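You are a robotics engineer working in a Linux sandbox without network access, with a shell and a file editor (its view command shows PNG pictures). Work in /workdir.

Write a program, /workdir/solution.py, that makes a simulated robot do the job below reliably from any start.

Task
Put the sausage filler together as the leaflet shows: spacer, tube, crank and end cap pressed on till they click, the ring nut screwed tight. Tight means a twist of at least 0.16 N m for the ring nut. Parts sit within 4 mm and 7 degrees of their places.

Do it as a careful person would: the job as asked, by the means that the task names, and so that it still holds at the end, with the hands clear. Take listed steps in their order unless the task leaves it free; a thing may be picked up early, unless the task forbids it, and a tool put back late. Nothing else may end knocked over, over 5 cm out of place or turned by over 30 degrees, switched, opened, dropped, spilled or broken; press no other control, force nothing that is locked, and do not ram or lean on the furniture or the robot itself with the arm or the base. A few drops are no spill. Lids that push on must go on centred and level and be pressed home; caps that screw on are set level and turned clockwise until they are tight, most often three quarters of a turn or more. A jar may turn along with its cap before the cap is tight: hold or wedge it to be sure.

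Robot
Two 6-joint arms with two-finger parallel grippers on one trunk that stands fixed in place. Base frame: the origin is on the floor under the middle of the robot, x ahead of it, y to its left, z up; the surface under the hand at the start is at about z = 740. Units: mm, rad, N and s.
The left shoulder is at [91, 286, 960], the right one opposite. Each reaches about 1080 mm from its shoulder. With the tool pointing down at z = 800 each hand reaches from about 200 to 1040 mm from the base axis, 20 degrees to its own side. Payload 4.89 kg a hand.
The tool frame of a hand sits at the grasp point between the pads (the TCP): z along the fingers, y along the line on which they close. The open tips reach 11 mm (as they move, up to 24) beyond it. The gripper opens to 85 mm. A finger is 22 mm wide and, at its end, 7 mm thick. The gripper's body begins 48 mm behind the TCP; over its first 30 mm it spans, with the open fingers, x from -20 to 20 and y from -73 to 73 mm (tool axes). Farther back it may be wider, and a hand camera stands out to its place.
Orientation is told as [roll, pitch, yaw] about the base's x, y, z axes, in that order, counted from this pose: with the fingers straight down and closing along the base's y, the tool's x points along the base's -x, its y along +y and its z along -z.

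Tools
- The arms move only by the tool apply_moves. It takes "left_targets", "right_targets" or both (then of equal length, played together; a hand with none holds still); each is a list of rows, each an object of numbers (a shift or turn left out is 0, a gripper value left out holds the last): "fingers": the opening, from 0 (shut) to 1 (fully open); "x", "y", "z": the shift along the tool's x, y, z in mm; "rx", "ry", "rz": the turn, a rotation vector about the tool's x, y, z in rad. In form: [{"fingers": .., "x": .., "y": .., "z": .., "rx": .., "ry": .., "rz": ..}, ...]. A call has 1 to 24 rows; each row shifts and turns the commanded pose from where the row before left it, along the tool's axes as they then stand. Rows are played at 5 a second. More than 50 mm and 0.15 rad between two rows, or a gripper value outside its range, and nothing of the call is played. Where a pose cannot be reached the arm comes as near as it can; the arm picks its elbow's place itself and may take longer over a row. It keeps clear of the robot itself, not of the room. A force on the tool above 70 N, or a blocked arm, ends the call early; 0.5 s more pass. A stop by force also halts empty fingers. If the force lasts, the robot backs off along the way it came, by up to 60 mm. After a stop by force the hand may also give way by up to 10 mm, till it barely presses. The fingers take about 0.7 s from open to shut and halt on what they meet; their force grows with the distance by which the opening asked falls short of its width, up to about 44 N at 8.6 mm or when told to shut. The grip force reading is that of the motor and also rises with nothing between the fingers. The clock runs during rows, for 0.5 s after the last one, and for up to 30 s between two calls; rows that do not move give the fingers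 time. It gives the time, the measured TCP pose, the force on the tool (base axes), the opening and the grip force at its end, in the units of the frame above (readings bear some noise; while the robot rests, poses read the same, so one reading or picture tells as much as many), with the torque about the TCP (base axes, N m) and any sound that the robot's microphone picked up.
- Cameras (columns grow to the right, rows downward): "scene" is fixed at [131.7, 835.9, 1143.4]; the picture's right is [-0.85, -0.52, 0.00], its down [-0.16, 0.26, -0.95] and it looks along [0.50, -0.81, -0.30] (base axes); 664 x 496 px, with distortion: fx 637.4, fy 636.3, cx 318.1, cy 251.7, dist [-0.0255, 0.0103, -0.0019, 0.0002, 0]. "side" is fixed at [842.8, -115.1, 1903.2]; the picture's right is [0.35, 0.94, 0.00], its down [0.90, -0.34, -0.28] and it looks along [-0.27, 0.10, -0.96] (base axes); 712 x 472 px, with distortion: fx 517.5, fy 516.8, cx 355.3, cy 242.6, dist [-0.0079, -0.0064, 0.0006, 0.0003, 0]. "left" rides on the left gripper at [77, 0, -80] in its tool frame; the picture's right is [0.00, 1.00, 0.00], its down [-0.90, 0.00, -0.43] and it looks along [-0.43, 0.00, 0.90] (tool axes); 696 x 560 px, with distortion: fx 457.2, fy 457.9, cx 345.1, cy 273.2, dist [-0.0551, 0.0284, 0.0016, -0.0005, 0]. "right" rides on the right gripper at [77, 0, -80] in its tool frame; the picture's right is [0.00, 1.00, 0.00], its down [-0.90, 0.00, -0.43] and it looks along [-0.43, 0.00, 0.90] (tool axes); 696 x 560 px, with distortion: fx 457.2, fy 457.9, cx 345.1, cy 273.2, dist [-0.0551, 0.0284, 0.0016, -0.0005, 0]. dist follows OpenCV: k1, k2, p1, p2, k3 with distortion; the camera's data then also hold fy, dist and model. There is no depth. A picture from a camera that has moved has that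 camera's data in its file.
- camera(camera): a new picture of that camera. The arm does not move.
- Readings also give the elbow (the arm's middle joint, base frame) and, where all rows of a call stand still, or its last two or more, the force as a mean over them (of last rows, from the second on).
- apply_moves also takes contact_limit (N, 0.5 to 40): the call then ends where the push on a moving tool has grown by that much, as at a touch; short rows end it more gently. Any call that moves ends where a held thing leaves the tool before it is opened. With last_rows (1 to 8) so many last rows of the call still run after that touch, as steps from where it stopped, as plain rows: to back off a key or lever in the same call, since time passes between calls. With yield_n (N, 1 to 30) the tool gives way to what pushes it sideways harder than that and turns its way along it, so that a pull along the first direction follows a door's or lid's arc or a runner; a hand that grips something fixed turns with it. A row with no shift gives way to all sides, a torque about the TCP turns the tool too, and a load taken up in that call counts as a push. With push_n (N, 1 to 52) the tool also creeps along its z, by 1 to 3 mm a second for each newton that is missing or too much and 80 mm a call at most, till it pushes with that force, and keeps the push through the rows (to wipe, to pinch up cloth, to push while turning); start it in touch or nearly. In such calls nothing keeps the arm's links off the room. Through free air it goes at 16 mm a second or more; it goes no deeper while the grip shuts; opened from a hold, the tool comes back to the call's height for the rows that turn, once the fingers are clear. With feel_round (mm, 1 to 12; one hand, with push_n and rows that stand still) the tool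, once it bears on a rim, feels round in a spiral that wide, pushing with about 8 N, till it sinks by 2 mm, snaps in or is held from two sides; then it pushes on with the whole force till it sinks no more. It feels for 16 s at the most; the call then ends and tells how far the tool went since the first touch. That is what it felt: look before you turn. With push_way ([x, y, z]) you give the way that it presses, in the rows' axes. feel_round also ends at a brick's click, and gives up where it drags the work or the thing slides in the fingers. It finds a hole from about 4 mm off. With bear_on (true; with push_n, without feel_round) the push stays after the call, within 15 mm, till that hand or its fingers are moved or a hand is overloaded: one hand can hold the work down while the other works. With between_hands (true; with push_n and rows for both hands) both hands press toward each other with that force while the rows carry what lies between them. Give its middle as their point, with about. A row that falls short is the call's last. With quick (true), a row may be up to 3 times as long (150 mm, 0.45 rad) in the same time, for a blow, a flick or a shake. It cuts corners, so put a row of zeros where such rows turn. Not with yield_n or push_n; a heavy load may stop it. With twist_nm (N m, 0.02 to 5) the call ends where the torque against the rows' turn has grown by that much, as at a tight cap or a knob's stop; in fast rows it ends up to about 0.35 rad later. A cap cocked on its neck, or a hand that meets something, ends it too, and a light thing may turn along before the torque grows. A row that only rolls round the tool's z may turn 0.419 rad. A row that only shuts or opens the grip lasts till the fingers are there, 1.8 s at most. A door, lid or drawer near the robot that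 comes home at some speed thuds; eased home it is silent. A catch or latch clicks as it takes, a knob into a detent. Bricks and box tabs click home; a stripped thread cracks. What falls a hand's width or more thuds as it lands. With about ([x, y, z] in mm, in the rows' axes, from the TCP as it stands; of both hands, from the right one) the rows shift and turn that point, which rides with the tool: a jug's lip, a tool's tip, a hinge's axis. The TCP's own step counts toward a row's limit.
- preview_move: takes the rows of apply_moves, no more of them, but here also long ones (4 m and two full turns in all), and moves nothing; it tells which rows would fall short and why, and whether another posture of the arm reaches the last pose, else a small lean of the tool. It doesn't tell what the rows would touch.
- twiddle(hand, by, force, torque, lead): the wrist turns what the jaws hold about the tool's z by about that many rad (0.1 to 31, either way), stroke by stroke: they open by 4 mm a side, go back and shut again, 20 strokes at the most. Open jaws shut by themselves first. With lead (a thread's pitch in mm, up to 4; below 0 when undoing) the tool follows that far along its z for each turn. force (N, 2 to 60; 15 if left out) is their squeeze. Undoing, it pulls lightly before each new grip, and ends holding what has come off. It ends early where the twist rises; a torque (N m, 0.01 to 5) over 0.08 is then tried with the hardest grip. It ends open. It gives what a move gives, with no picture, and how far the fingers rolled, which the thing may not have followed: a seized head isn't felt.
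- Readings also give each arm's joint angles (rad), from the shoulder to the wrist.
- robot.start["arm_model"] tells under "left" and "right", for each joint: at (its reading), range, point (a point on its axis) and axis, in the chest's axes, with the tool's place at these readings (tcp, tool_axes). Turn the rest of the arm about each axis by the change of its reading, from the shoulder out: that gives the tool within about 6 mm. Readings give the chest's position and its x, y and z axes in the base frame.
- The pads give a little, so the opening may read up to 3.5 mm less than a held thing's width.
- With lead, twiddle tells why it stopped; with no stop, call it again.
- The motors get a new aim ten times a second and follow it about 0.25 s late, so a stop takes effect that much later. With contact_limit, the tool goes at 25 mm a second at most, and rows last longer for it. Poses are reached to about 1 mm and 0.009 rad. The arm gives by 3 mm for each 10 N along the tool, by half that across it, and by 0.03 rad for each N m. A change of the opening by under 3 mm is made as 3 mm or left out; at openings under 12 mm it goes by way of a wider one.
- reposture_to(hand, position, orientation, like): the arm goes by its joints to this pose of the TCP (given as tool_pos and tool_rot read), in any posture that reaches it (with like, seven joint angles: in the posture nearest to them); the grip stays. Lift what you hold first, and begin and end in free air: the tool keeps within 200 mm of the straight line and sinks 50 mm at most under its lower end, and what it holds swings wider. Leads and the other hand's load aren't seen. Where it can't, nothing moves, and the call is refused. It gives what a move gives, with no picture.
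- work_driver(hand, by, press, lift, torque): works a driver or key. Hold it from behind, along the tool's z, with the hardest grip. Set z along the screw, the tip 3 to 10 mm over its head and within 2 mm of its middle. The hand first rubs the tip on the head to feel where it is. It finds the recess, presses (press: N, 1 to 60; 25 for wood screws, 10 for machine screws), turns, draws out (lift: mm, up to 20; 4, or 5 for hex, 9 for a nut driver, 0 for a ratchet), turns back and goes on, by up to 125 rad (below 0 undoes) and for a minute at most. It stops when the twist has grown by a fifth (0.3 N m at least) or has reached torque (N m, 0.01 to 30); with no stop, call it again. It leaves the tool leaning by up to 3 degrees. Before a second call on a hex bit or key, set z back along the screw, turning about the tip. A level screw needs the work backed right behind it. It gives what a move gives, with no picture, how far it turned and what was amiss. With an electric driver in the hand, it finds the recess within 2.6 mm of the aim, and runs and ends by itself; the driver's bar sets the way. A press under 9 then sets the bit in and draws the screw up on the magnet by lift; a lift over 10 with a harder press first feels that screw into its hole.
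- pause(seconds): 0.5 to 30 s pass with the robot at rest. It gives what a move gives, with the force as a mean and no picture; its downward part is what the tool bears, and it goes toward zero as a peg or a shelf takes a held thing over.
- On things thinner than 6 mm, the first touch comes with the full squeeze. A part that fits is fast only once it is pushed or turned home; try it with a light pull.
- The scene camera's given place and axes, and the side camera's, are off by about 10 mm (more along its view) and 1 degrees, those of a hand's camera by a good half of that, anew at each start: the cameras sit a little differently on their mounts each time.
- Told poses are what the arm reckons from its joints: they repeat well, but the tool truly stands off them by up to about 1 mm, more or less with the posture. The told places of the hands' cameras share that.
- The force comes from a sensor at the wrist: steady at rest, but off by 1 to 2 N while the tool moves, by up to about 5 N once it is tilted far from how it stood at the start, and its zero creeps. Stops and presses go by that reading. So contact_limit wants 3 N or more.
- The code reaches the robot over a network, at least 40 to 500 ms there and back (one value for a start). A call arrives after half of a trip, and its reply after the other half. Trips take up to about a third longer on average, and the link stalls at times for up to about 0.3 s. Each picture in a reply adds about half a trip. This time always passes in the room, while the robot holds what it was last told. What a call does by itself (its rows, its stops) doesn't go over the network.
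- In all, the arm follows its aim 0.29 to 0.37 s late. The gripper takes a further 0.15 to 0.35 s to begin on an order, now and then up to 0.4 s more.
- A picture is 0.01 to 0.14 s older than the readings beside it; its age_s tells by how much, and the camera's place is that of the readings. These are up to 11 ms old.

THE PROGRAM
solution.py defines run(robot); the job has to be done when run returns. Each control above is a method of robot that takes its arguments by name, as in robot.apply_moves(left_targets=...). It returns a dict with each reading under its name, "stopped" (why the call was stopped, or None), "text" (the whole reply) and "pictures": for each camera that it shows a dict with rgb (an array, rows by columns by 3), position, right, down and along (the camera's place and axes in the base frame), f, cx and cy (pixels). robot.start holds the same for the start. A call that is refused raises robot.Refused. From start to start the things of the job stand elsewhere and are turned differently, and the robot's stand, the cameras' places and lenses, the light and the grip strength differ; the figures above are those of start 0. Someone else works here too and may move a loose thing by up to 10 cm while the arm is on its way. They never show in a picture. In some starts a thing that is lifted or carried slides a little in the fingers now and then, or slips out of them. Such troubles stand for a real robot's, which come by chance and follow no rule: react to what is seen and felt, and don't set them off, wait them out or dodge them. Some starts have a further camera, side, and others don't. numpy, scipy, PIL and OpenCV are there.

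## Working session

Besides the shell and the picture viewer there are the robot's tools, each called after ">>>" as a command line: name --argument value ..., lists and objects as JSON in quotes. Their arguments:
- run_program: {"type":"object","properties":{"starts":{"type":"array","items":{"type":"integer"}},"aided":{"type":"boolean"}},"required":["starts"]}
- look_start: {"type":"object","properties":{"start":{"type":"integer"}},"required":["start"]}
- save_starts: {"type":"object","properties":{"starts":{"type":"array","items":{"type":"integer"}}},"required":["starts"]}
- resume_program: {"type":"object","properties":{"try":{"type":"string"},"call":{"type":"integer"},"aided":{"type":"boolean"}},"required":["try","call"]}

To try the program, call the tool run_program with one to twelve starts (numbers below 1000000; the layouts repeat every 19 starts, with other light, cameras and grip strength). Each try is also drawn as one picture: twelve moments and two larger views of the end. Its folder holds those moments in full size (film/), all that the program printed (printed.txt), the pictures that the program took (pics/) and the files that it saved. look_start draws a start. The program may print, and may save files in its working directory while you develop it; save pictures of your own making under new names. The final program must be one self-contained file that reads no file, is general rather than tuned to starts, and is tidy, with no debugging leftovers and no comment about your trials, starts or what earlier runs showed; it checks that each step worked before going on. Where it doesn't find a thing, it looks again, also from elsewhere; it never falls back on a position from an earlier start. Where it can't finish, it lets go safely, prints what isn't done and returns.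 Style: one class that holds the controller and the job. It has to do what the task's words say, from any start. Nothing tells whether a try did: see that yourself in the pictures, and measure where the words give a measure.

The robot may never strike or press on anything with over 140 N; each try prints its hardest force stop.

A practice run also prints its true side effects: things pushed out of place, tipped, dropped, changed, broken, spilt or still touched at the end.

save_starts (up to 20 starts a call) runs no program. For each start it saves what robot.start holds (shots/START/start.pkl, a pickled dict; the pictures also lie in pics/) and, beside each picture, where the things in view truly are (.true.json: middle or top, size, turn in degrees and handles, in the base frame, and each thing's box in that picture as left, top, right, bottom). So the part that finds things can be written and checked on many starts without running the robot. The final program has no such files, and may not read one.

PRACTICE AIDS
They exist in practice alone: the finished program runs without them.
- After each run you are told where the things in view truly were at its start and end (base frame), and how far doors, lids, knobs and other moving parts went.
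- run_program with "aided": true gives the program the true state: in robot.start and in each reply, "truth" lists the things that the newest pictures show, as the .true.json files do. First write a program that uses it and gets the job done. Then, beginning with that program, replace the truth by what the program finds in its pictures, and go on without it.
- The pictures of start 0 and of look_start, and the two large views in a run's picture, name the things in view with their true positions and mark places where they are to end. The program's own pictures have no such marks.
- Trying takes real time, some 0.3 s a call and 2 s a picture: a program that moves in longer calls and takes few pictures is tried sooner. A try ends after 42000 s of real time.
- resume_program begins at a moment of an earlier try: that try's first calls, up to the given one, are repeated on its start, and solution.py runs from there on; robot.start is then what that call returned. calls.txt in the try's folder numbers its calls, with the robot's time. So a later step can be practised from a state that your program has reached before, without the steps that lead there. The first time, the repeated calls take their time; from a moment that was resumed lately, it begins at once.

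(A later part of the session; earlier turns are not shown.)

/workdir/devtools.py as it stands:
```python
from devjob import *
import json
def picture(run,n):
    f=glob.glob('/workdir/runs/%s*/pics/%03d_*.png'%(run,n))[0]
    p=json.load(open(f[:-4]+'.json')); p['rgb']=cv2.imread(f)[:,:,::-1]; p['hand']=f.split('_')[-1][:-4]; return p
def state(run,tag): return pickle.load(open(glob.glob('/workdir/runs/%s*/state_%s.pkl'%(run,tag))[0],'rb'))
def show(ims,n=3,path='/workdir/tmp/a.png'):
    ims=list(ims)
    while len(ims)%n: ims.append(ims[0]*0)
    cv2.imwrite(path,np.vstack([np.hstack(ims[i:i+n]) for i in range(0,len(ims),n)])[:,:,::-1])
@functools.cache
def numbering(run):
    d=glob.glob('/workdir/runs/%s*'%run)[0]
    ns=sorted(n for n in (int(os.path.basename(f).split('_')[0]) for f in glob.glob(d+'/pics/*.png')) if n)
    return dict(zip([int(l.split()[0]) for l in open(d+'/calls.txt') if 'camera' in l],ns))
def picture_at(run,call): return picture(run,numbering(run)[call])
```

View /workdir/tmp/a.png

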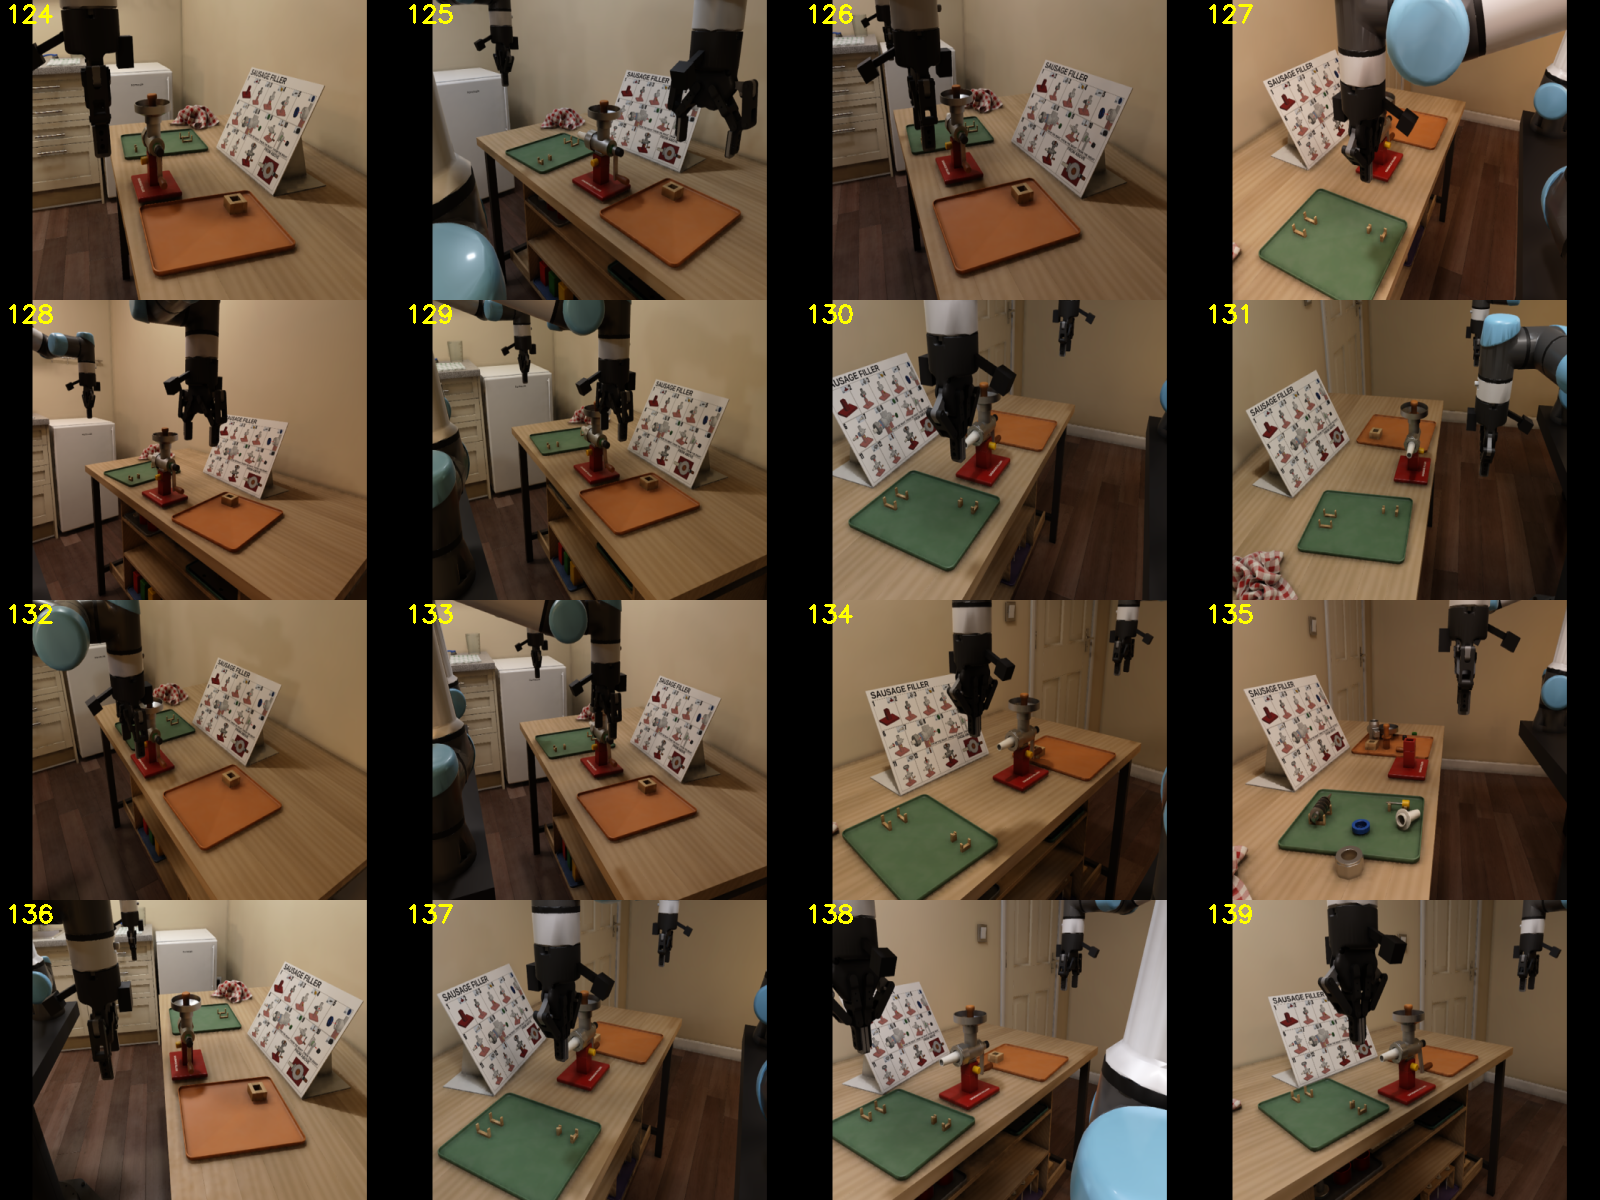

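```bash
cd /workdir; cat tmp/t1.py | head -8; ./py tmp/t1.py 074_start135 84 150; sed -n 88,122p runs/074_start135/calls.txt | awk '{printf "%s:%s%s ", $1,$2,substr($4,1,1)}'
```

```text
from devtools import *
run=sys.argv[1]; a,b=map(int,sys.argv[2:4])
for call,n in numbering(run).items():
    if a<=call<=b:
        p=picture(run,n); print(call,n,p['hand'][0],np.round(p['position']),np.round(p['along'],2))
85 106 r [576. 155. 990.] [ 0.32 -0.56 -0.76]
87 109 r [ 674.   90. 1016.] [-0.06 -0.34 -0.94]
89 111 r [ 735. -125.  984.] [ 0.54 -0.28 -0.8 ]
92 115 r [ 851. -240. 1002.] [ 0.01  0.37 -0.93]
98 122 r [ 562.   54. 1035.] [ 0.54 -0.27 -0.8 ]
100 124 r [ 659.  -60. 1059.] [ 0.    0.36 -0.93]
124 151 r [ 563.   52. 1036.] [ 0.54 -0.26 -0.8 ]
126 153 r [ 658.  -63. 1058.] [ 0.01  0.38 -0.92]
150 179 r [ 581.   76. 1038.] [ 0.44 -0.39 -0.81]
88:183.6a 89:183.7c 90:185.0a 91:187.7a 92:187.8c 93:189.6a 94:192.2a 95:194.6a 96:196.5a 97:199.4a 98:199.5c 99:202.3a 100:202.4c 101:204.8a 102:206.4a 103:208.1a 104:209.2a 105:210.8a 106:211.9a 107:213.4a 108:214.5a 109:216.0a 110:217.2a 111:218.7a 112:219.8a 113:221.4a 114:222.7a 115:224.2a 116:225.6a 117:227.1a 118:228.4a 119:229.9a 120:231.3a 121:232.7a 122:233.8a 
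```

```bash
cd /workdir && cmp solution.py tmp/final_v6.py && echo same && ./py tmp/pics.py 074_start135 115 122 124 151 153 179 && wc -l src/*.py && cat tmp/pics.py
```

```text
same
  217 src/a_geometry.py
  277 src/b_pictures.py
  248 src/c_models.py
  946 src/d_job.py
 1688 total
from devtools import *
run=sys.argv[1]; ims=[]
for n in map(int,sys.argv[2:]):
    im=cv2.resize(bright(picture(run,n)['rgb'].astype(np.float32))[::-1,::-1],(464,373)); cv2.putText(im,str(n),(5,20),0,.7,(255,255,0),2); ims.append(im)
show(ims,3)
```

```bash
cd /workdir && cat src/d_job.py
```

```text
# ---------------------------------------------------------------- the job

OTHER = {"left": "right", "right": "left"}
PARKED = {hand: shift(500, 400 * side, 1020) @ DOWN for hand, side in SIDES.items()}
STILL = [np.zeros(6)] * 3
SEEN = 0.45    # the share of a thing's edges that must show for it to count as seen
SURE = 0.6     # the share from which there is no need to search on
NUDGES = ((0, 0), (1.3, 0), (-1.3, 0), (0, 1.3), (0, -1.3), (1.8, 1.8), (-1.8, 1.8), (-1.8, -1.8), (1.8, -1.8))
LOOKOUTS = ((0, 60, 270), (60, 50, 260), (100, 70, 240), (0, 85, 230), (-60, 50, 260), (-100, 70, 240), (25, 42, 300),
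            (-25, 72, 330), (45, 65, 260), (-45, 40, 280), (-30, 50, 310), (70, 42, 310), (-70, 42, 310),
            (45, 45, 310), (0, 45, 310))    # a camera's bearing, dip and distance, the best first


class Trouble(Exception):
    """Something went wrong that may be mended by looking and trying again."""


class FillerJob:
    def __init__(self, robot):
        self.robot = robot
        self.reply = robot.start
        self.places = {"table": shift(z=TABLE), "unseen": shift(z=TABLE), "leaflet": shift(830, 0, TABLE)}
        self.loads = {}                             # what each hand carries; such a part has no place
        self.fitted = []                            # the parts that are on the filler
        self.astray = set()                         # the parts that have to be searched for again
        self.balked = collections.Counter()         # how often each grip has been tried in vain
        self.clicked = False                        # whether a click was heard in this try
        self.catches = 0                            # clicks less pops, since the part was brought to the filler
        self.surveys = 0
        self.zero = dict.fromkeys(SIDES, np.zeros(3))
        self.lenses = {hand: make_view(robot.start["pictures"][hand], SAME, []) for hand in SIDES}
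        self.bias = {}                              # what has to be added to the reading of each tool's place
        self.aims = {}                              # where each tool is told to be
        self.cameras = {}                           # where each hand camera is told to be, seen from its tool
        self.mounts = {}                            # where it truly is, seen from there
        for hand, lens in self.lenses.items():
            off = (lens.told @ inv(CAMERA))[:3, 3] - robot.start[hand + "_tool_pos"]
            self.bias[hand] = off * (np.abs(off) < 1.2)    # any more than that is the camera's own place
            self.aims[hand] = shift(*(self.bias[hand] - off)) @ lens.told @ inv(CAMERA)
            self.cameras[hand] = inv(self.aims[hand]) @ lens.told
            self.mounts[hand] = inv(self.cameras[hand]) @ CAMERA

    # ------------------------------------------------------------ moving

    def tool(self, hand):
        axes = Rotation.from_euler("xyz", self.reply[hand + "_tool_rot"]).as_matrix()
        return pose(self.reply[hand + "_tool_pos"] + self.bias[hand], axes) @ DOWN

    def width(self, hand):
        return self.reply[hand + "_gripper_width"]

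    def force(self, hand):
        """The force on a hand since it was last zeroed."""
        return np.array(self.reply.get(hand + "_mean force") or self.reply[hand + "_wrist_force"]) - self.zero[hand]

    def play(self, steps, opening=None, **options):
        """Plays a list of steps for each hand, and keeps track of where the hands are told to be."""
        rows = {hand + "_targets": [dict(zip(("x", "y", "z", "rx", "ry", "rz"), map(float, step)))
                                    for step in steps[hand]] for hand in steps}
        for hand in steps if opening is not None else ():
            rows[hand + "_targets"][0]["fingers"] = min(opening / 85, 1.0)
        self.reply = self.robot.apply_moves(**rows, **options)
        heard = str(self.reply.get("heard"))
        self.clicked |= "snap" in heard
        self.catches += heard.count("snap") - heard.count("pop")
        for hand in steps:
            for step in steps[hand]:
                self.aims[hand] = self.aims[hand] @ twist(step)
            miss = untwist(inv(self.aims[hand]) @ self.tool(hand))
            lost = self.reply["stopped"] or "push_n" in options or length(miss[:3]) > 2 or length(miss[3:]) > 0.02
            self.aims[hand] = self.aims[hand] @ twist(miss * (1.0 if lost else 0.3))
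        for hand, load in list(self.loads.items()):
            if self.width(hand) < 0.4 * load.grip.width:
                del self.loads[hand]
                self.astray.add(load.name)
                raise Trouble(f"the {load.name} has slipped out of the fingers")
        return self.reply["stopped"]

    def fingers(self, hand, opening):
        self.play({hand: STILL[:1]}, opening)

    def move(self, hand, waypoints, opening=None, stride=45.0, swing=0.14, then=(), **options):
        """Goes through the waypoints in straight lines. Tells whether a limit among the options ended the move."""
        poses = [self.aims[hand], *along_path(self.aims[hand], waypoints, stride, swing)]
        steps = [untwist(inv(a) @ b) for a, b in zip(poses, poses[1:])] + list(then)
        for first in range(len(steps) % -24, len(steps), 24):
            stopped = self.play({hand: steps[max(first, 0):first + 24]}, None if first > 0 else opening, **options)
            if stopped and "left the tool" in stopped:
                self.play({hand: STILL})
                here = min(range(len(poses)), key=lambda i: length(untwist(inv(poses[i]) @ self.tool(hand))))
                return self.move(hand, poses[here + 1:] or poses[-1:], None, stride, swing, then, **options)
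            if stopped and not options:
                raise Trouble(f"the {hand} arm was stopped ({stopped})")
            if stopped:
                return True
            if "out of reach" in self.reply["text"] and length(self.tool(hand)[:, 3] - poses[-1][:, 3]) > 10:
                raise Trouble(f"the {hand} arm does not reach so far")
        return False

    def settle(self, hand, goal):
        """Goes gently to a pose, and takes the force there as zero."""
        self.move(hand, [goal], stride=15, then=STILL)
        self.zero[hand] = self.zero[hand] + self.force(hand)

    def feel(self, hand, step, stride=2.0, force=6):
        """Shifts the hand slowly by a step, or till it touches something. Tells whether it did."""
        return self.move(hand, [shift(*step) @ self.aims[hand]], stride=stride, contact_limit=force)

    def back_off(self, hand, step):
        self.move(hand, [shift(*step) @ self.tool(hand)], stride=15)

    def bear(self, pushes):
        """Shifts the hands' aims by as much as their arms give, so that each pushes with the force asked of it."""
        steps = {}
        for hand, push in pushes.items():
            lacking = (push + self.force(hand)) @ self.tool(hand)[:3, :3]
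            steps[hand] = [np.r_[GIVE * lacking / 3, 0, 0, 0]] * 3 + STILL
        self.play(steps)
        self.aims.update({hand: self.tool(hand) for hand in pushes})

    def relax(self, *hands):
        for _ in range(4):
            if max(length(self.force(hand)) for hand in hands) < 3:
                break
            self.bear(dict.fromkeys(hands, np.zeros(3)))

    # ------------------------------------------------------------ keeping clear

    def things(self, *skip):
        return [(THINGS[name], T) for name, T in self.places.items() if name not in skip]

    def loose(self):
        """The parts that lie about, outside the cradles."""
        return [name for name in PARTS if name in self.places and name not in (*self.fitted, *CRADLED)]

    def balls(self, hand, poses, opening, load=None, path=False):
        """Balls that fill the hand, its load and its wrist at each pose, and the arm's margins there."""
        own = hand_balls(opening)
        if load:
            cloud = moved(load.pose, PARTS[load.name].cloud[::3])
            own = np.vstack([own, np.c_[cloud, np.ones(len(cloud))]])
        margins, wrist = posture(hand, poses, path)
        return np.concatenate([[np.c_[moved(T, own[:, :3]), own[:, 3]] for T in poses], wrist], 1), margins

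    def strain(self, hand, poses, opening, skip=(), load=None, room=1.5, slack=0.0, path=False):
        """For each tool pose, how cramped it is for the arm and the hand; infinite where it can't be taken."""
        balls, margins = self.balls(hand, poses, opening, load, path)
        flat = balls.reshape(-1, 4)
        gaps = np.full(len(flat), 70.0)
        other = OTHER[hand]
        for ball in self.balls(other, [self.tool(other)], self.width(other))[0][0]:
            if ball[3] > 5:
                gaps = np.minimum(gaps, length(flat[:, :3] - ball[:3]) - ball[3] - flat[:, 3] - 3)
        for thing, T in self.things(*skip):
            local = moved(inv(T), flat[:, :3])
            near = length(local - thing.middle) - flat[:, 3] < thing.radius + 70
            for solid in thing.bulk:
                gaps[near] = np.minimum(gaps[near], distance_to(solid, local[near]) - flat[near, 3])
        gaps = gaps.reshape(len(poses), -1)
        cost = np.exp(-margins).sum(1) + 0.3 * np.exp(-gaps / (room + 0.2 * balls[..., 3])).sum(1)
        return np.where((margins.min(1) > -0.2 * slack) & (gaps.min(1) > -slack), cost, np.inf)

    def route(self, hand, goal, opening):
        """The waypoints of the least cramped way to a pose, or None. If need be, the wrist unwinds on the way."""
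        start, load = self.tool(hand), self.loads.get(hand)
        room = max(5, PARTS[load.name].lift / 4) if load else 5    # a load may sag in the fingers
        for unwindings in ([(), (0,)], itertools.product((-60, 60), repeat=2)):
            routes = []
            for yaws, top in itertools.product(unwindings, np.arange(min(start[2, 3], goal[2, 3], 1120), 1130, 40)):
                up, over = (shift(z=max(top - T[2, 3], 0)) @ T for T in (start, goal))
                x, y, z = (up[:3, 3] + over[:3, 3]) / 2
                for ahead in {x, min(x, 580)} if yaws else {x}:
                    waypoints = [up, *(shift(ahead, y, z) @ turn(EZ, yaw) @ DOWN for yaw in yaws), over, goal]
                    poses = [start, *along_path(start, waypoints, 25, 0.2)]
                    cost = self.strain(hand, poses, opening, load=load, room=room, slack=1.5, path=True)
                    routes.append((np.sum(cost[1:] + 0.3), waypoints))
            cost, waypoints = min(routes, key=lambda route: route[0])
            if cost < np.inf:
                return waypoints
        return None

    def travel(self, hand, goal, opening=None):
        waypoints = self.route(hand, goal, max(self.width(hand), opening or 0))
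        if waypoints is None:
            raise Trouble(f"the {hand} hand has no free way")
        self.move(hand, waypoints, opening)

    def withdraw(self, hand):
        """Feels its way out with a hand that is hemmed in: back, up or aside, whichever is least cramped."""
        def cost(way):
            poses = [shift(*(far * way)) @ tool for far in (10, 25, 50)]
            return self.strain(hand, poses, opening, load=self.loads.get(hand), room=5, slack=30).sum()

        tool, opening = self.tool(hand), self.width(hand)
        if self.route(hand, PARKED[hand], opening) is None:
            ways = unit(EZ - tool[:3, 2]), EZ, -tool[:3, 2], -EX, SIDES[hand] * EY
            self.feel(hand, 50 * min(ways, key=cost), 4.5, 15)

    def park(self, hand):
        if length(untwist(inv(PARKED[hand]) @ self.tool(hand))) > 3:
            self.withdraw(hand)
            self.travel(hand, PARKED[hand])

    # ------------------------------------------------------------ looking

    def look(self, hand):
        picture = self.robot.camera(camera=hand)["pictures"][hand]
        screens = [(hand_shape(self.width(side)), self.tool(side)) for side in SIDES]
        return make_view(picture, self.mounts[hand], screens)

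    def survey(self, hand):
        """Pictures of the hand's side of the table; no two surveys in a row are taken from the same places."""
        self.surveys += 1
        aside = np.array([(0, 0, 0), (-40, 50, -30), (10, -50, -20)])[(self.surveys - 1) // 2 % 3]
        self.park(OTHER[hand])
        views = []
        for x, y in ((520, 450), (770, 450), (650, 310), (770, 170), (520, 170)):
            self.travel(hand, shift(*(aside + (x, y * SIDES[hand], 1090))) @ DOWN, None if hand in self.loads else 85)
            views.append(self.look(hand))
        return views

    def floor(self, name, place):
        """The height at which a thing would lie at a place: on the table, on a tray or on the stand's plate."""
        def on(other, half):
            return other in self.places and np.all(np.abs(moved(inv(self.places[other]), place)[:2]) < half)

        if name in (*TRAYS, "stand"):
            return TABLE
        return TABLE + (PLATE if on("stand", (80, 65)) else TRAY_FLOOR * any(on(tray, (163, 133)) for tray in TRAYS))

    def cradle(self, name):
        tray, place = CRADLED[name]
        return self.places[tray] @ place

    def crowded(self, name, T):
        """Whether a thing at pose T would run into any other."""
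        cloud = moved(T, THINGS[name].cloud)
        return any(distance_to(solid, moved(inv(at), cloud)).min() < -0.5 for other, at in self.things(name, *ROOM)
                   for solid in other.bulk if length(at[:3, 3] - T[:3, 3]) < 300)

    def rested(self, name, T):
        """The pose T, kept above the table, and made exact if the thing is plainly on one of its rests."""
        thing = THINGS[name]
        T = shift(z=max(TABLE - moved(T, thing.cloud)[:, 2].min(), 0)) @ T
        middle, roll = moved(T, thing.middle), SAME if thing.period else turn(EZ, -heading(T[2]))
        rest = min((rest @ roll for rest in thing.rests), key=lambda rest: angle(rest[2, :3], T[2, :3]))
        floor = self.floor(name, middle)
        if name in CRADLED and length(moved(self.cradle(name), thing.middle) - middle) < 10:
            rest, floor = shift(*-moved(self.cradle(name), thing.middle)[:2]) @ self.cradle(name) @ roll, 0
        exact = shift(*middle[:2], floor) @ turn(EZ, heading((T @ inv(rest))[:, 0])) @ rest
        near = angle(rest[2, :3], T[2, :3]) < 6 and length(moved(exact, thing.middle) - middle) < 5
        return exact if name in TRAYS or near and not (floor and self.crowded(name, exact)) else T

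    def fit_on_table(self, name, guess, views, spread):
        """Fits a thing to those three of the views that show it best."""
        thing, screens = THINGS[name], self.things(name, *ROOM)
        middle = moved(guess, thing.middle)
        views = sorted(views, key=lambda view: len(edges(thing, guess, view, screens, 6.0)[0])
                       / length(view.eye[:3, 3] - middle))[-3:]
        found = fit(thing, guess, views, shift(*middle), spread, screens)
        return changed(found, pose=self.rested(name, found.pose))

    def spot(self, name, views, corners, rests):
< truncated lines 264-635 >
...   return (inv(self.seat(name)) @ T)[2, 3]

    def offer(self, name):
        """Brings the held part in line with its seat, a little short of it."""
        part = PARTS[name]
        hand, load = part.hand, self.loads[part.hand]

        def tool_at(gap, roll):
            return self.seat(name) @ turn(EZ, roll) @ shift(z=gap) @ inv(load.pose)

        load.offers += 1
        rolls = (0,) if part.period else range(0, 360, 10)
        costs = sum(self.strain(hand, [tool_at(gap, roll) for roll in rolls], load.grip.width, slack=2)
                    for gap in (part.stop + 3, part.entry + 30))
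        roll = rolls[np.argmin(costs)]
        base = "stand" if name in ("barrel", "lock pin") else "barrel"
        mouth = moved(self.seat(name), (0, 0, part.entry if name == "auger" else min(part.entry, 25)))
        views = [view for aside in (True, False) for view in self.peek(hand, tool_at(0, roll), base, mouth, aside)]
        if not views:
            raise Trouble(f"the {hand} hand has no free way to the {base}")
        self.sight_load(hand, views)
        self.sight_filler(views, base)
        self.travel(hand, tool_at(part.entry + 20, roll))
        self.settle(hand, tool_at(part.entry + 5, roll))

    def slide(self, name):
        """Slides the held part on with a light push, and feels round for the opening wherever it catches. The more
        nudges are in vain near its seat, the likelier it is that it is home and has only slid in the fingers."""
        part, way, caught = PARTS[name], self.way(name), np.inf
        while True:
            self.feel(part.hand, (self.gap(name) - (part.stop or -4)) * way)
            gap = self.gap(name)
            if gap < caught - 2:
                caught, nudges = gap, list(NUDGES)
            if gap < part.stop + part.snug - 0.4 * len(nudges):
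                return
            if len(nudges) == len(NUDGES):
                self.relax(part.hand)
                centre = self.tool(part.hand)
            if not nudges:
                self.back_off(part.hand, (gap - part.entry - 20) * way)
                raise Trouble(f"the {name} does not go on")
            self.move(part.hand, [shift(*(self.seat(name)[:3, :3] @ (*nudges.pop(0), 2.5))) @ centre], stride=2)

    def touch(self, hand, name, depth):
        """Pushes lightly on the face of a part with the fingertips, till it stands firm. Tells how far it went."""
        pads, T = PARTS[name].shoves, self.places[name]
        way = T[:3, :3] @ pads[0].way

        def tool_at(pad, far):
            return shift(*(far * way)) @ T @ pad.tool

        costs = sum(self.strain(hand, [tool_at(pad, far) for pad in pads], pads[0].width, [name], slack=2)
                    for far in (-12, depth))
        pad = pads[np.argmin(costs)]
        self.travel(hand, tool_at(pad, -15) @ shift(z=-40))
        self.fingers(hand, pad.width)
        self.move(hand, [tool_at(pad, -15)])
        self.settle(hand, tool_at(pad, -6))
        for _ in range(6):
            if not self.move(hand, [tool_at(pad, depth + 8)], stride=2, contact_limit=6):
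                self.back_off(hand, -(depth + 25) * way)
                raise Trouble(f"the {name} is not there to be pushed")
            went = (self.tool(hand) - tool_at(pad, 0))[:3, 3] @ way
            if went > depth - 3 or length(self.force(hand)) > 10:
                break
        return went

    def shove(self, name):
        """Pushes a part that is some way in as far as it goes easily."""
        self.places[name] = self.seat(name) @ shift(z=self.gap(name))
        self.places[name] = self.places[name] @ shift(z=-self.touch(PARTS[name].hand, name, self.gap(name)))

    def squeeze(self, name):
        """Presses a part on harder and harder till it clicks, while the other hand backs the filler."""
        hand, way = PARTS[name].hand, self.way(name)
        self.touch(OTHER[hand], "barrel", 0)
        for push in (14, 22, 30, 37, 44, 50, 55, 58, 58):
            if not self.clicked:
                self.bear({hand: push * way, OTHER[hand]: -0.85 * push * way})
        self.relax(*SIDES)
        self.back_off(OTHER[hand], 25 * way)

    def astride(self, x, z, lean=0):
        """The tool pose with the shut fingers over the barrel's rear: their tips z above its axis, from x backward."""
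        return self.places["barrel"] @ grip(lean, 0, 0, (11, 0), at=shift(x, 0, z))[0].tool

    def draw_auger(self):
        """Pinches the auger's tip and draws it back as far as it goes. Tells where the face of the crank's hub is."""
        self.travel("left", self.astride(84, 70))
        self.fingers("left", 13)
        self.settle("left", self.astride(84, -6))
        self.feel("left", 20 * self.way("crank"), 1.5, 5)
        face = (inv(self.places["barrel"]) @ self.tool("left"))[0, 3] - 11
        self.settle("left", self.astride(face + 1.5, -6))
        self.fingers("left", 0)
        self.feel("left", -6 * self.way("crank"), 1, 5)
        self.fingers("left", 16)
        self.move("left", [self.astride(face + 5.5, 16)], stride=10)
        return face

    def hold_auger(self, x, radius, lean=0):
        """Bears down on the auger or on what sits on it, so that friction holds it. Tells how far its axis sinks."""
        self.fingers("left", 0)
        self.settle("left", self.astride(x, radius + 11, lean))
        self.feel("left", -18 * EZ, 1.5)
        self.play({"left": STILL}, push_n=50, bear_on=True, push_way=(-self.tool("left")[2, :3]).tolist())
        return (self.astride(x, radius, lean) - self.tool("left"))[2, 3]

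    def press_held(self, way):
        """Pushes with the right hand till it clicks, then takes both hands off the filler. The strokes grow harder,
        and each is short, because the held auger creeps under a lasting push."""
        start = shift(*(-4 * way)) @ self.tool("right")
        step = np.r_[way @ start[:3, :3], 0, 0, 0]
        for limit, beyond in ((16, 0), (24, 0), (32, 0), (40, 0), (40, 4)):
            if not self.clicked:
                self.move("right", [start], then=3 * STILL)
                stroke = [2 * step] * (5 + limit // 4) + [beyond * step, -10 * step, -10 * step]
                self.play({"right": stroke}, contact_limit=limit, last_rows=3)
        self.back_off("right", -70 * way)
        self.relax("left")
        self.back_off("left", 60 * EZ)

    def press_crank(self):
        """The crank clicks onto the auger, which has play along its axis and has to be held at its rear stop."""
        def behind(x, z):
            at = self.places["barrel"] @ shift(z=z) @ at_rear(x)
            return grip(20, 0, 17, CORNER, at=at)[0].tool @ turn(EZ, 180)

        self.make_room(lambda: self.strain("right", [behind(x, -6.5) for x in (150, 110, 76)], 17, self.fitted).sum())
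        self.park("right")
        low = -2.5 - self.hold_auger(self.draw_auger() + 5.5, 3)
        self.travel("right", behind(150, low))
        self.fingers("right", 17)
        self.settle("right", behind(100, low))
        self.feel("right", 34 * self.way("crank"), 1.5, 5)
        self.press_held(self.way("crank"))

    def press_cap(self):
        """The push on the cap would drive the auger out of the crank's catch, unless the auger is held."""
        self.park("right")
        self.travel("left", self.astride(46.5, 50, 13))
        sunk = self.hold_auger(46.5, 12.7, 13)
        self.places["end cap"] = shift(z=-1.6 * sunk) @ self.seat("end cap") @ shift(z=sunk)
        self.touch("right", "end cap", 0)
        self.press_held(self.way("end cap"))

    def screw(self):
        """Turns the nut clockwise, stroke by stroke, till it stands a twist of half a newton metre."""
        hand, seat = "left", self.seat("ring nut")
        load, gap = self.loads[hand], self.gap("ring nut")
        top = heading(seat[2, :2]) - heading(-inv(load.pose)[:3, 2])

        def tool_at(roll, deeper=0.0):
            return seat @ turn(EZ, top + roll) @ shift(z=gap - deeper) @ inv(load.pose)

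        def rolled():
            return (heading((inv(seat) @ self.tool(hand) @ load.pose)[:, 0]) - top + 180) % 360 - 180

        def resistance():
            lever = (self.tool(hand) - seat)[:3, 3] / 1000
            return (self.reply["left_torque"] + np.cross(lever, self.force(hand))) @ seat[:3, 2]

        stiff, idle = False, 0.0
        for _ in range(16):
            first = rolled()
            for roll in first - np.arange(2, 28, 2) if stiff else ():
                self.move(hand, [tool_at(roll)], then=STILL)
                if resistance() - idle > 0.5:
                    self.move(hand, [tool_at(roll + 6)], then=STILL)
                    return
            for last in (20, -20, -60):
                rolls = np.arange(rolled() - 4, last - 2, -4)
                stroke = [tool_at(roll, 1 + PITCH * (first - roll) / 360) for roll in rolls]
                stiff = bool(stroke) and self.move(hand, stroke, twist_nm=0.5)
                if stiff:
                    break
            gap = max(gap - PITCH * (first - rolled()) / 360, 0)
            self.fingers(hand, load.grip.opening)
            self.move(hand, [tool_at(roll) for roll in np.linspace(rolled(), 52, 16)], then=STILL)
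            idle = resistance()
            self.fingers(hand, 0)
        raise Trouble("the ring nut does not get tight")

    def regrip(self, name):
        """Takes hold of a part that is on the filler, from above."""
        part, T = PARTS[name], self.seat(name) @ shift(z=self.gap(name))
        hold = min(part.grips, key=lambda each: T[2] @ each.tool[:, 2])
        self.travel(part.hand, T @ hold.tool @ shift(z=-50), hold.opening)
        if self.move(part.hand, [T @ hold.tool], stride=4.5, contact_limit=7):
            raise Trouble(f"the fingers did not get round the {name}")
        self.fingers(part.hand, 0)
        self.loads[part.hand] = Data(name=name, grip=hold, pose=inv(hold.tool))
        del self.places[name]

    # ------------------------------------------------------------ the steps

    def set_stand(self):
        """Turns the stand to face the robot, and brings it where both arms can work at it."""
        ys = [self.places[name][1, 3] for name in TRAYS]
        goal = shift(max(self.bench()[0] - 120, 660), np.clip(0, ys[1] + 250, ys[0] - 250), TABLE) @ turn(EZ, -90)
        grips = PARTS["stand"].grips
        path = along_path(self.places["stand"], [goal], 100, 0.3)
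        costs = {hand: sum(self.grip_strains(hand, "stand", T, grips) for T in (self.places["stand"], goal))
                 + [np.exp(-posture(hand, path @ each.tool, True)[0].min()) for each in grips] for hand in SIDES}
        hand = min(SIDES, key=lambda side: costs[side].min())
        if costs[hand].min() == np.inf:
            raise Trouble("there is no way to take the stand")
        self.park(OTHER[hand])
        self.take(hand, "stand", grips[np.argmin(costs[hand])])
        self.set_down(hand, goal)
        for side in (hand, OTHER[hand]):
            self.calibrate(side)
        if angle(self.places["stand"][:3, 0], goal[:3, 0]) > 8 or length(self.places["stand"][:, 3] - goal[:, 3]) > 20:
            raise Trouble("the stand is not as it should be")
        self.fitted.append("stand")

    def confirm(self, name):
        """Looks whether a part is on the filler where it was left. If it isn't, it has to be searched for."""
        part, T = PARTS[name], self.places[name]
        middle, screens = moved(T, part.middle), self.things(name, *ROOM)
        like = min((T @ each.tool for each in part.grips), key=lambda tool: tool[2, 2] + 0.2 * tool[0, 0])
        for aside in (False, True):
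            views = self.peek(part.hand, like, name, middle, aside)
            if views and fit(part, T, views, shift(*middle), (3, 3, 2, 2, 2, 2), screens).share > SEEN - 0.1:
                return
        if views:
            self.fitted.remove(name)
            self.astray.add(name)
            del self.places[name]
        raise Trouble(f"the {name} is not to be seen on the filler")

    def bring(self, name):
        """Takes a part, and slides it on as far as it goes easily."""
        hand = PARTS[name].hand
        self.park(OTHER[hand])
        if hand not in self.loads:
            self.fetch(name)
        self.catches = 0
        self.offer(name)
        self.slide(name)

    def put_on(self, name):
        part, self.clicked = PARTS[name], False
        if name in self.fitted:
            for hand in SIDES:
                self.park(hand)
            if name not in ("auger", "ring nut"):
                self.confirm(name)
            if name == "ring nut":
                self.regrip(name)
        else:
            self.bring(name)
        if part.hand in self.loads:
            try:
                if name == "tube":
                    self.squeeze(name)
                if name == "ring nut":
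                    self.screw()
            finally:
                if part.hand in self.loads:
                    self.fitted = [*dict.fromkeys([*self.fitted, name])]
                    self.release(part.hand)
        loose = part.clicks and self.catches < 1
        if loose and name == "crank":
            self.press_crank()
        elif loose and name == "end cap":
            self.press_cap()
        elif loose or part.stop:
            self.shove(name)
            if loose:
                self.squeeze(name)
            self.back_off(part.hand, -25 * self.way(name))
        if part.clicks and self.catches < 1:
            raise Trouble(f"the {name} has not clicked")
        if part.stop and self.gap(name) > 3:
            raise Trouble(f"the {name} is not quite in")
        self.places[name] = self.seat(name)
        if part.hand == "right" and not part.clicks:
            self.confirm(name)

    def persist(self, step, *arguments):
        """Tries a step up to six times, and searches anew for what has gone astray. Tells whether it worked."""
        for attempt in range(6):
            try:
                for hand in SIDES if attempt else ():
                    self.withdraw(hand)
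                self.put_back(lambda load: load.offers == 0 or load.offers > 1 and load.name not in CRADLED)
                for name in [name for name in PARTS if name in self.astray]:
                    self.find(name)
                step(*arguments)
                return True
            except (Trouble, self.robot.Refused) as trouble:
                print(f"Trouble: {trouble}.")
        return False

    def run(self):
        names = list(PARTS)
        done = self.persist(self.take_stock) and self.persist(self.set_stand)
        while done and len(names) > 1:
            names.pop(0)
            done = self.persist(self.put_on, names[0])
        self.astray.clear()
        self.persist(self.put_back)
        self.let_go()
        for hand in SIDES:
            self.persist(self.park, hand)
        print("The filler is put together." if done else f"Not done: {', '.join(names)}.")


def run(robot):
    FillerJob(robot).run()
```

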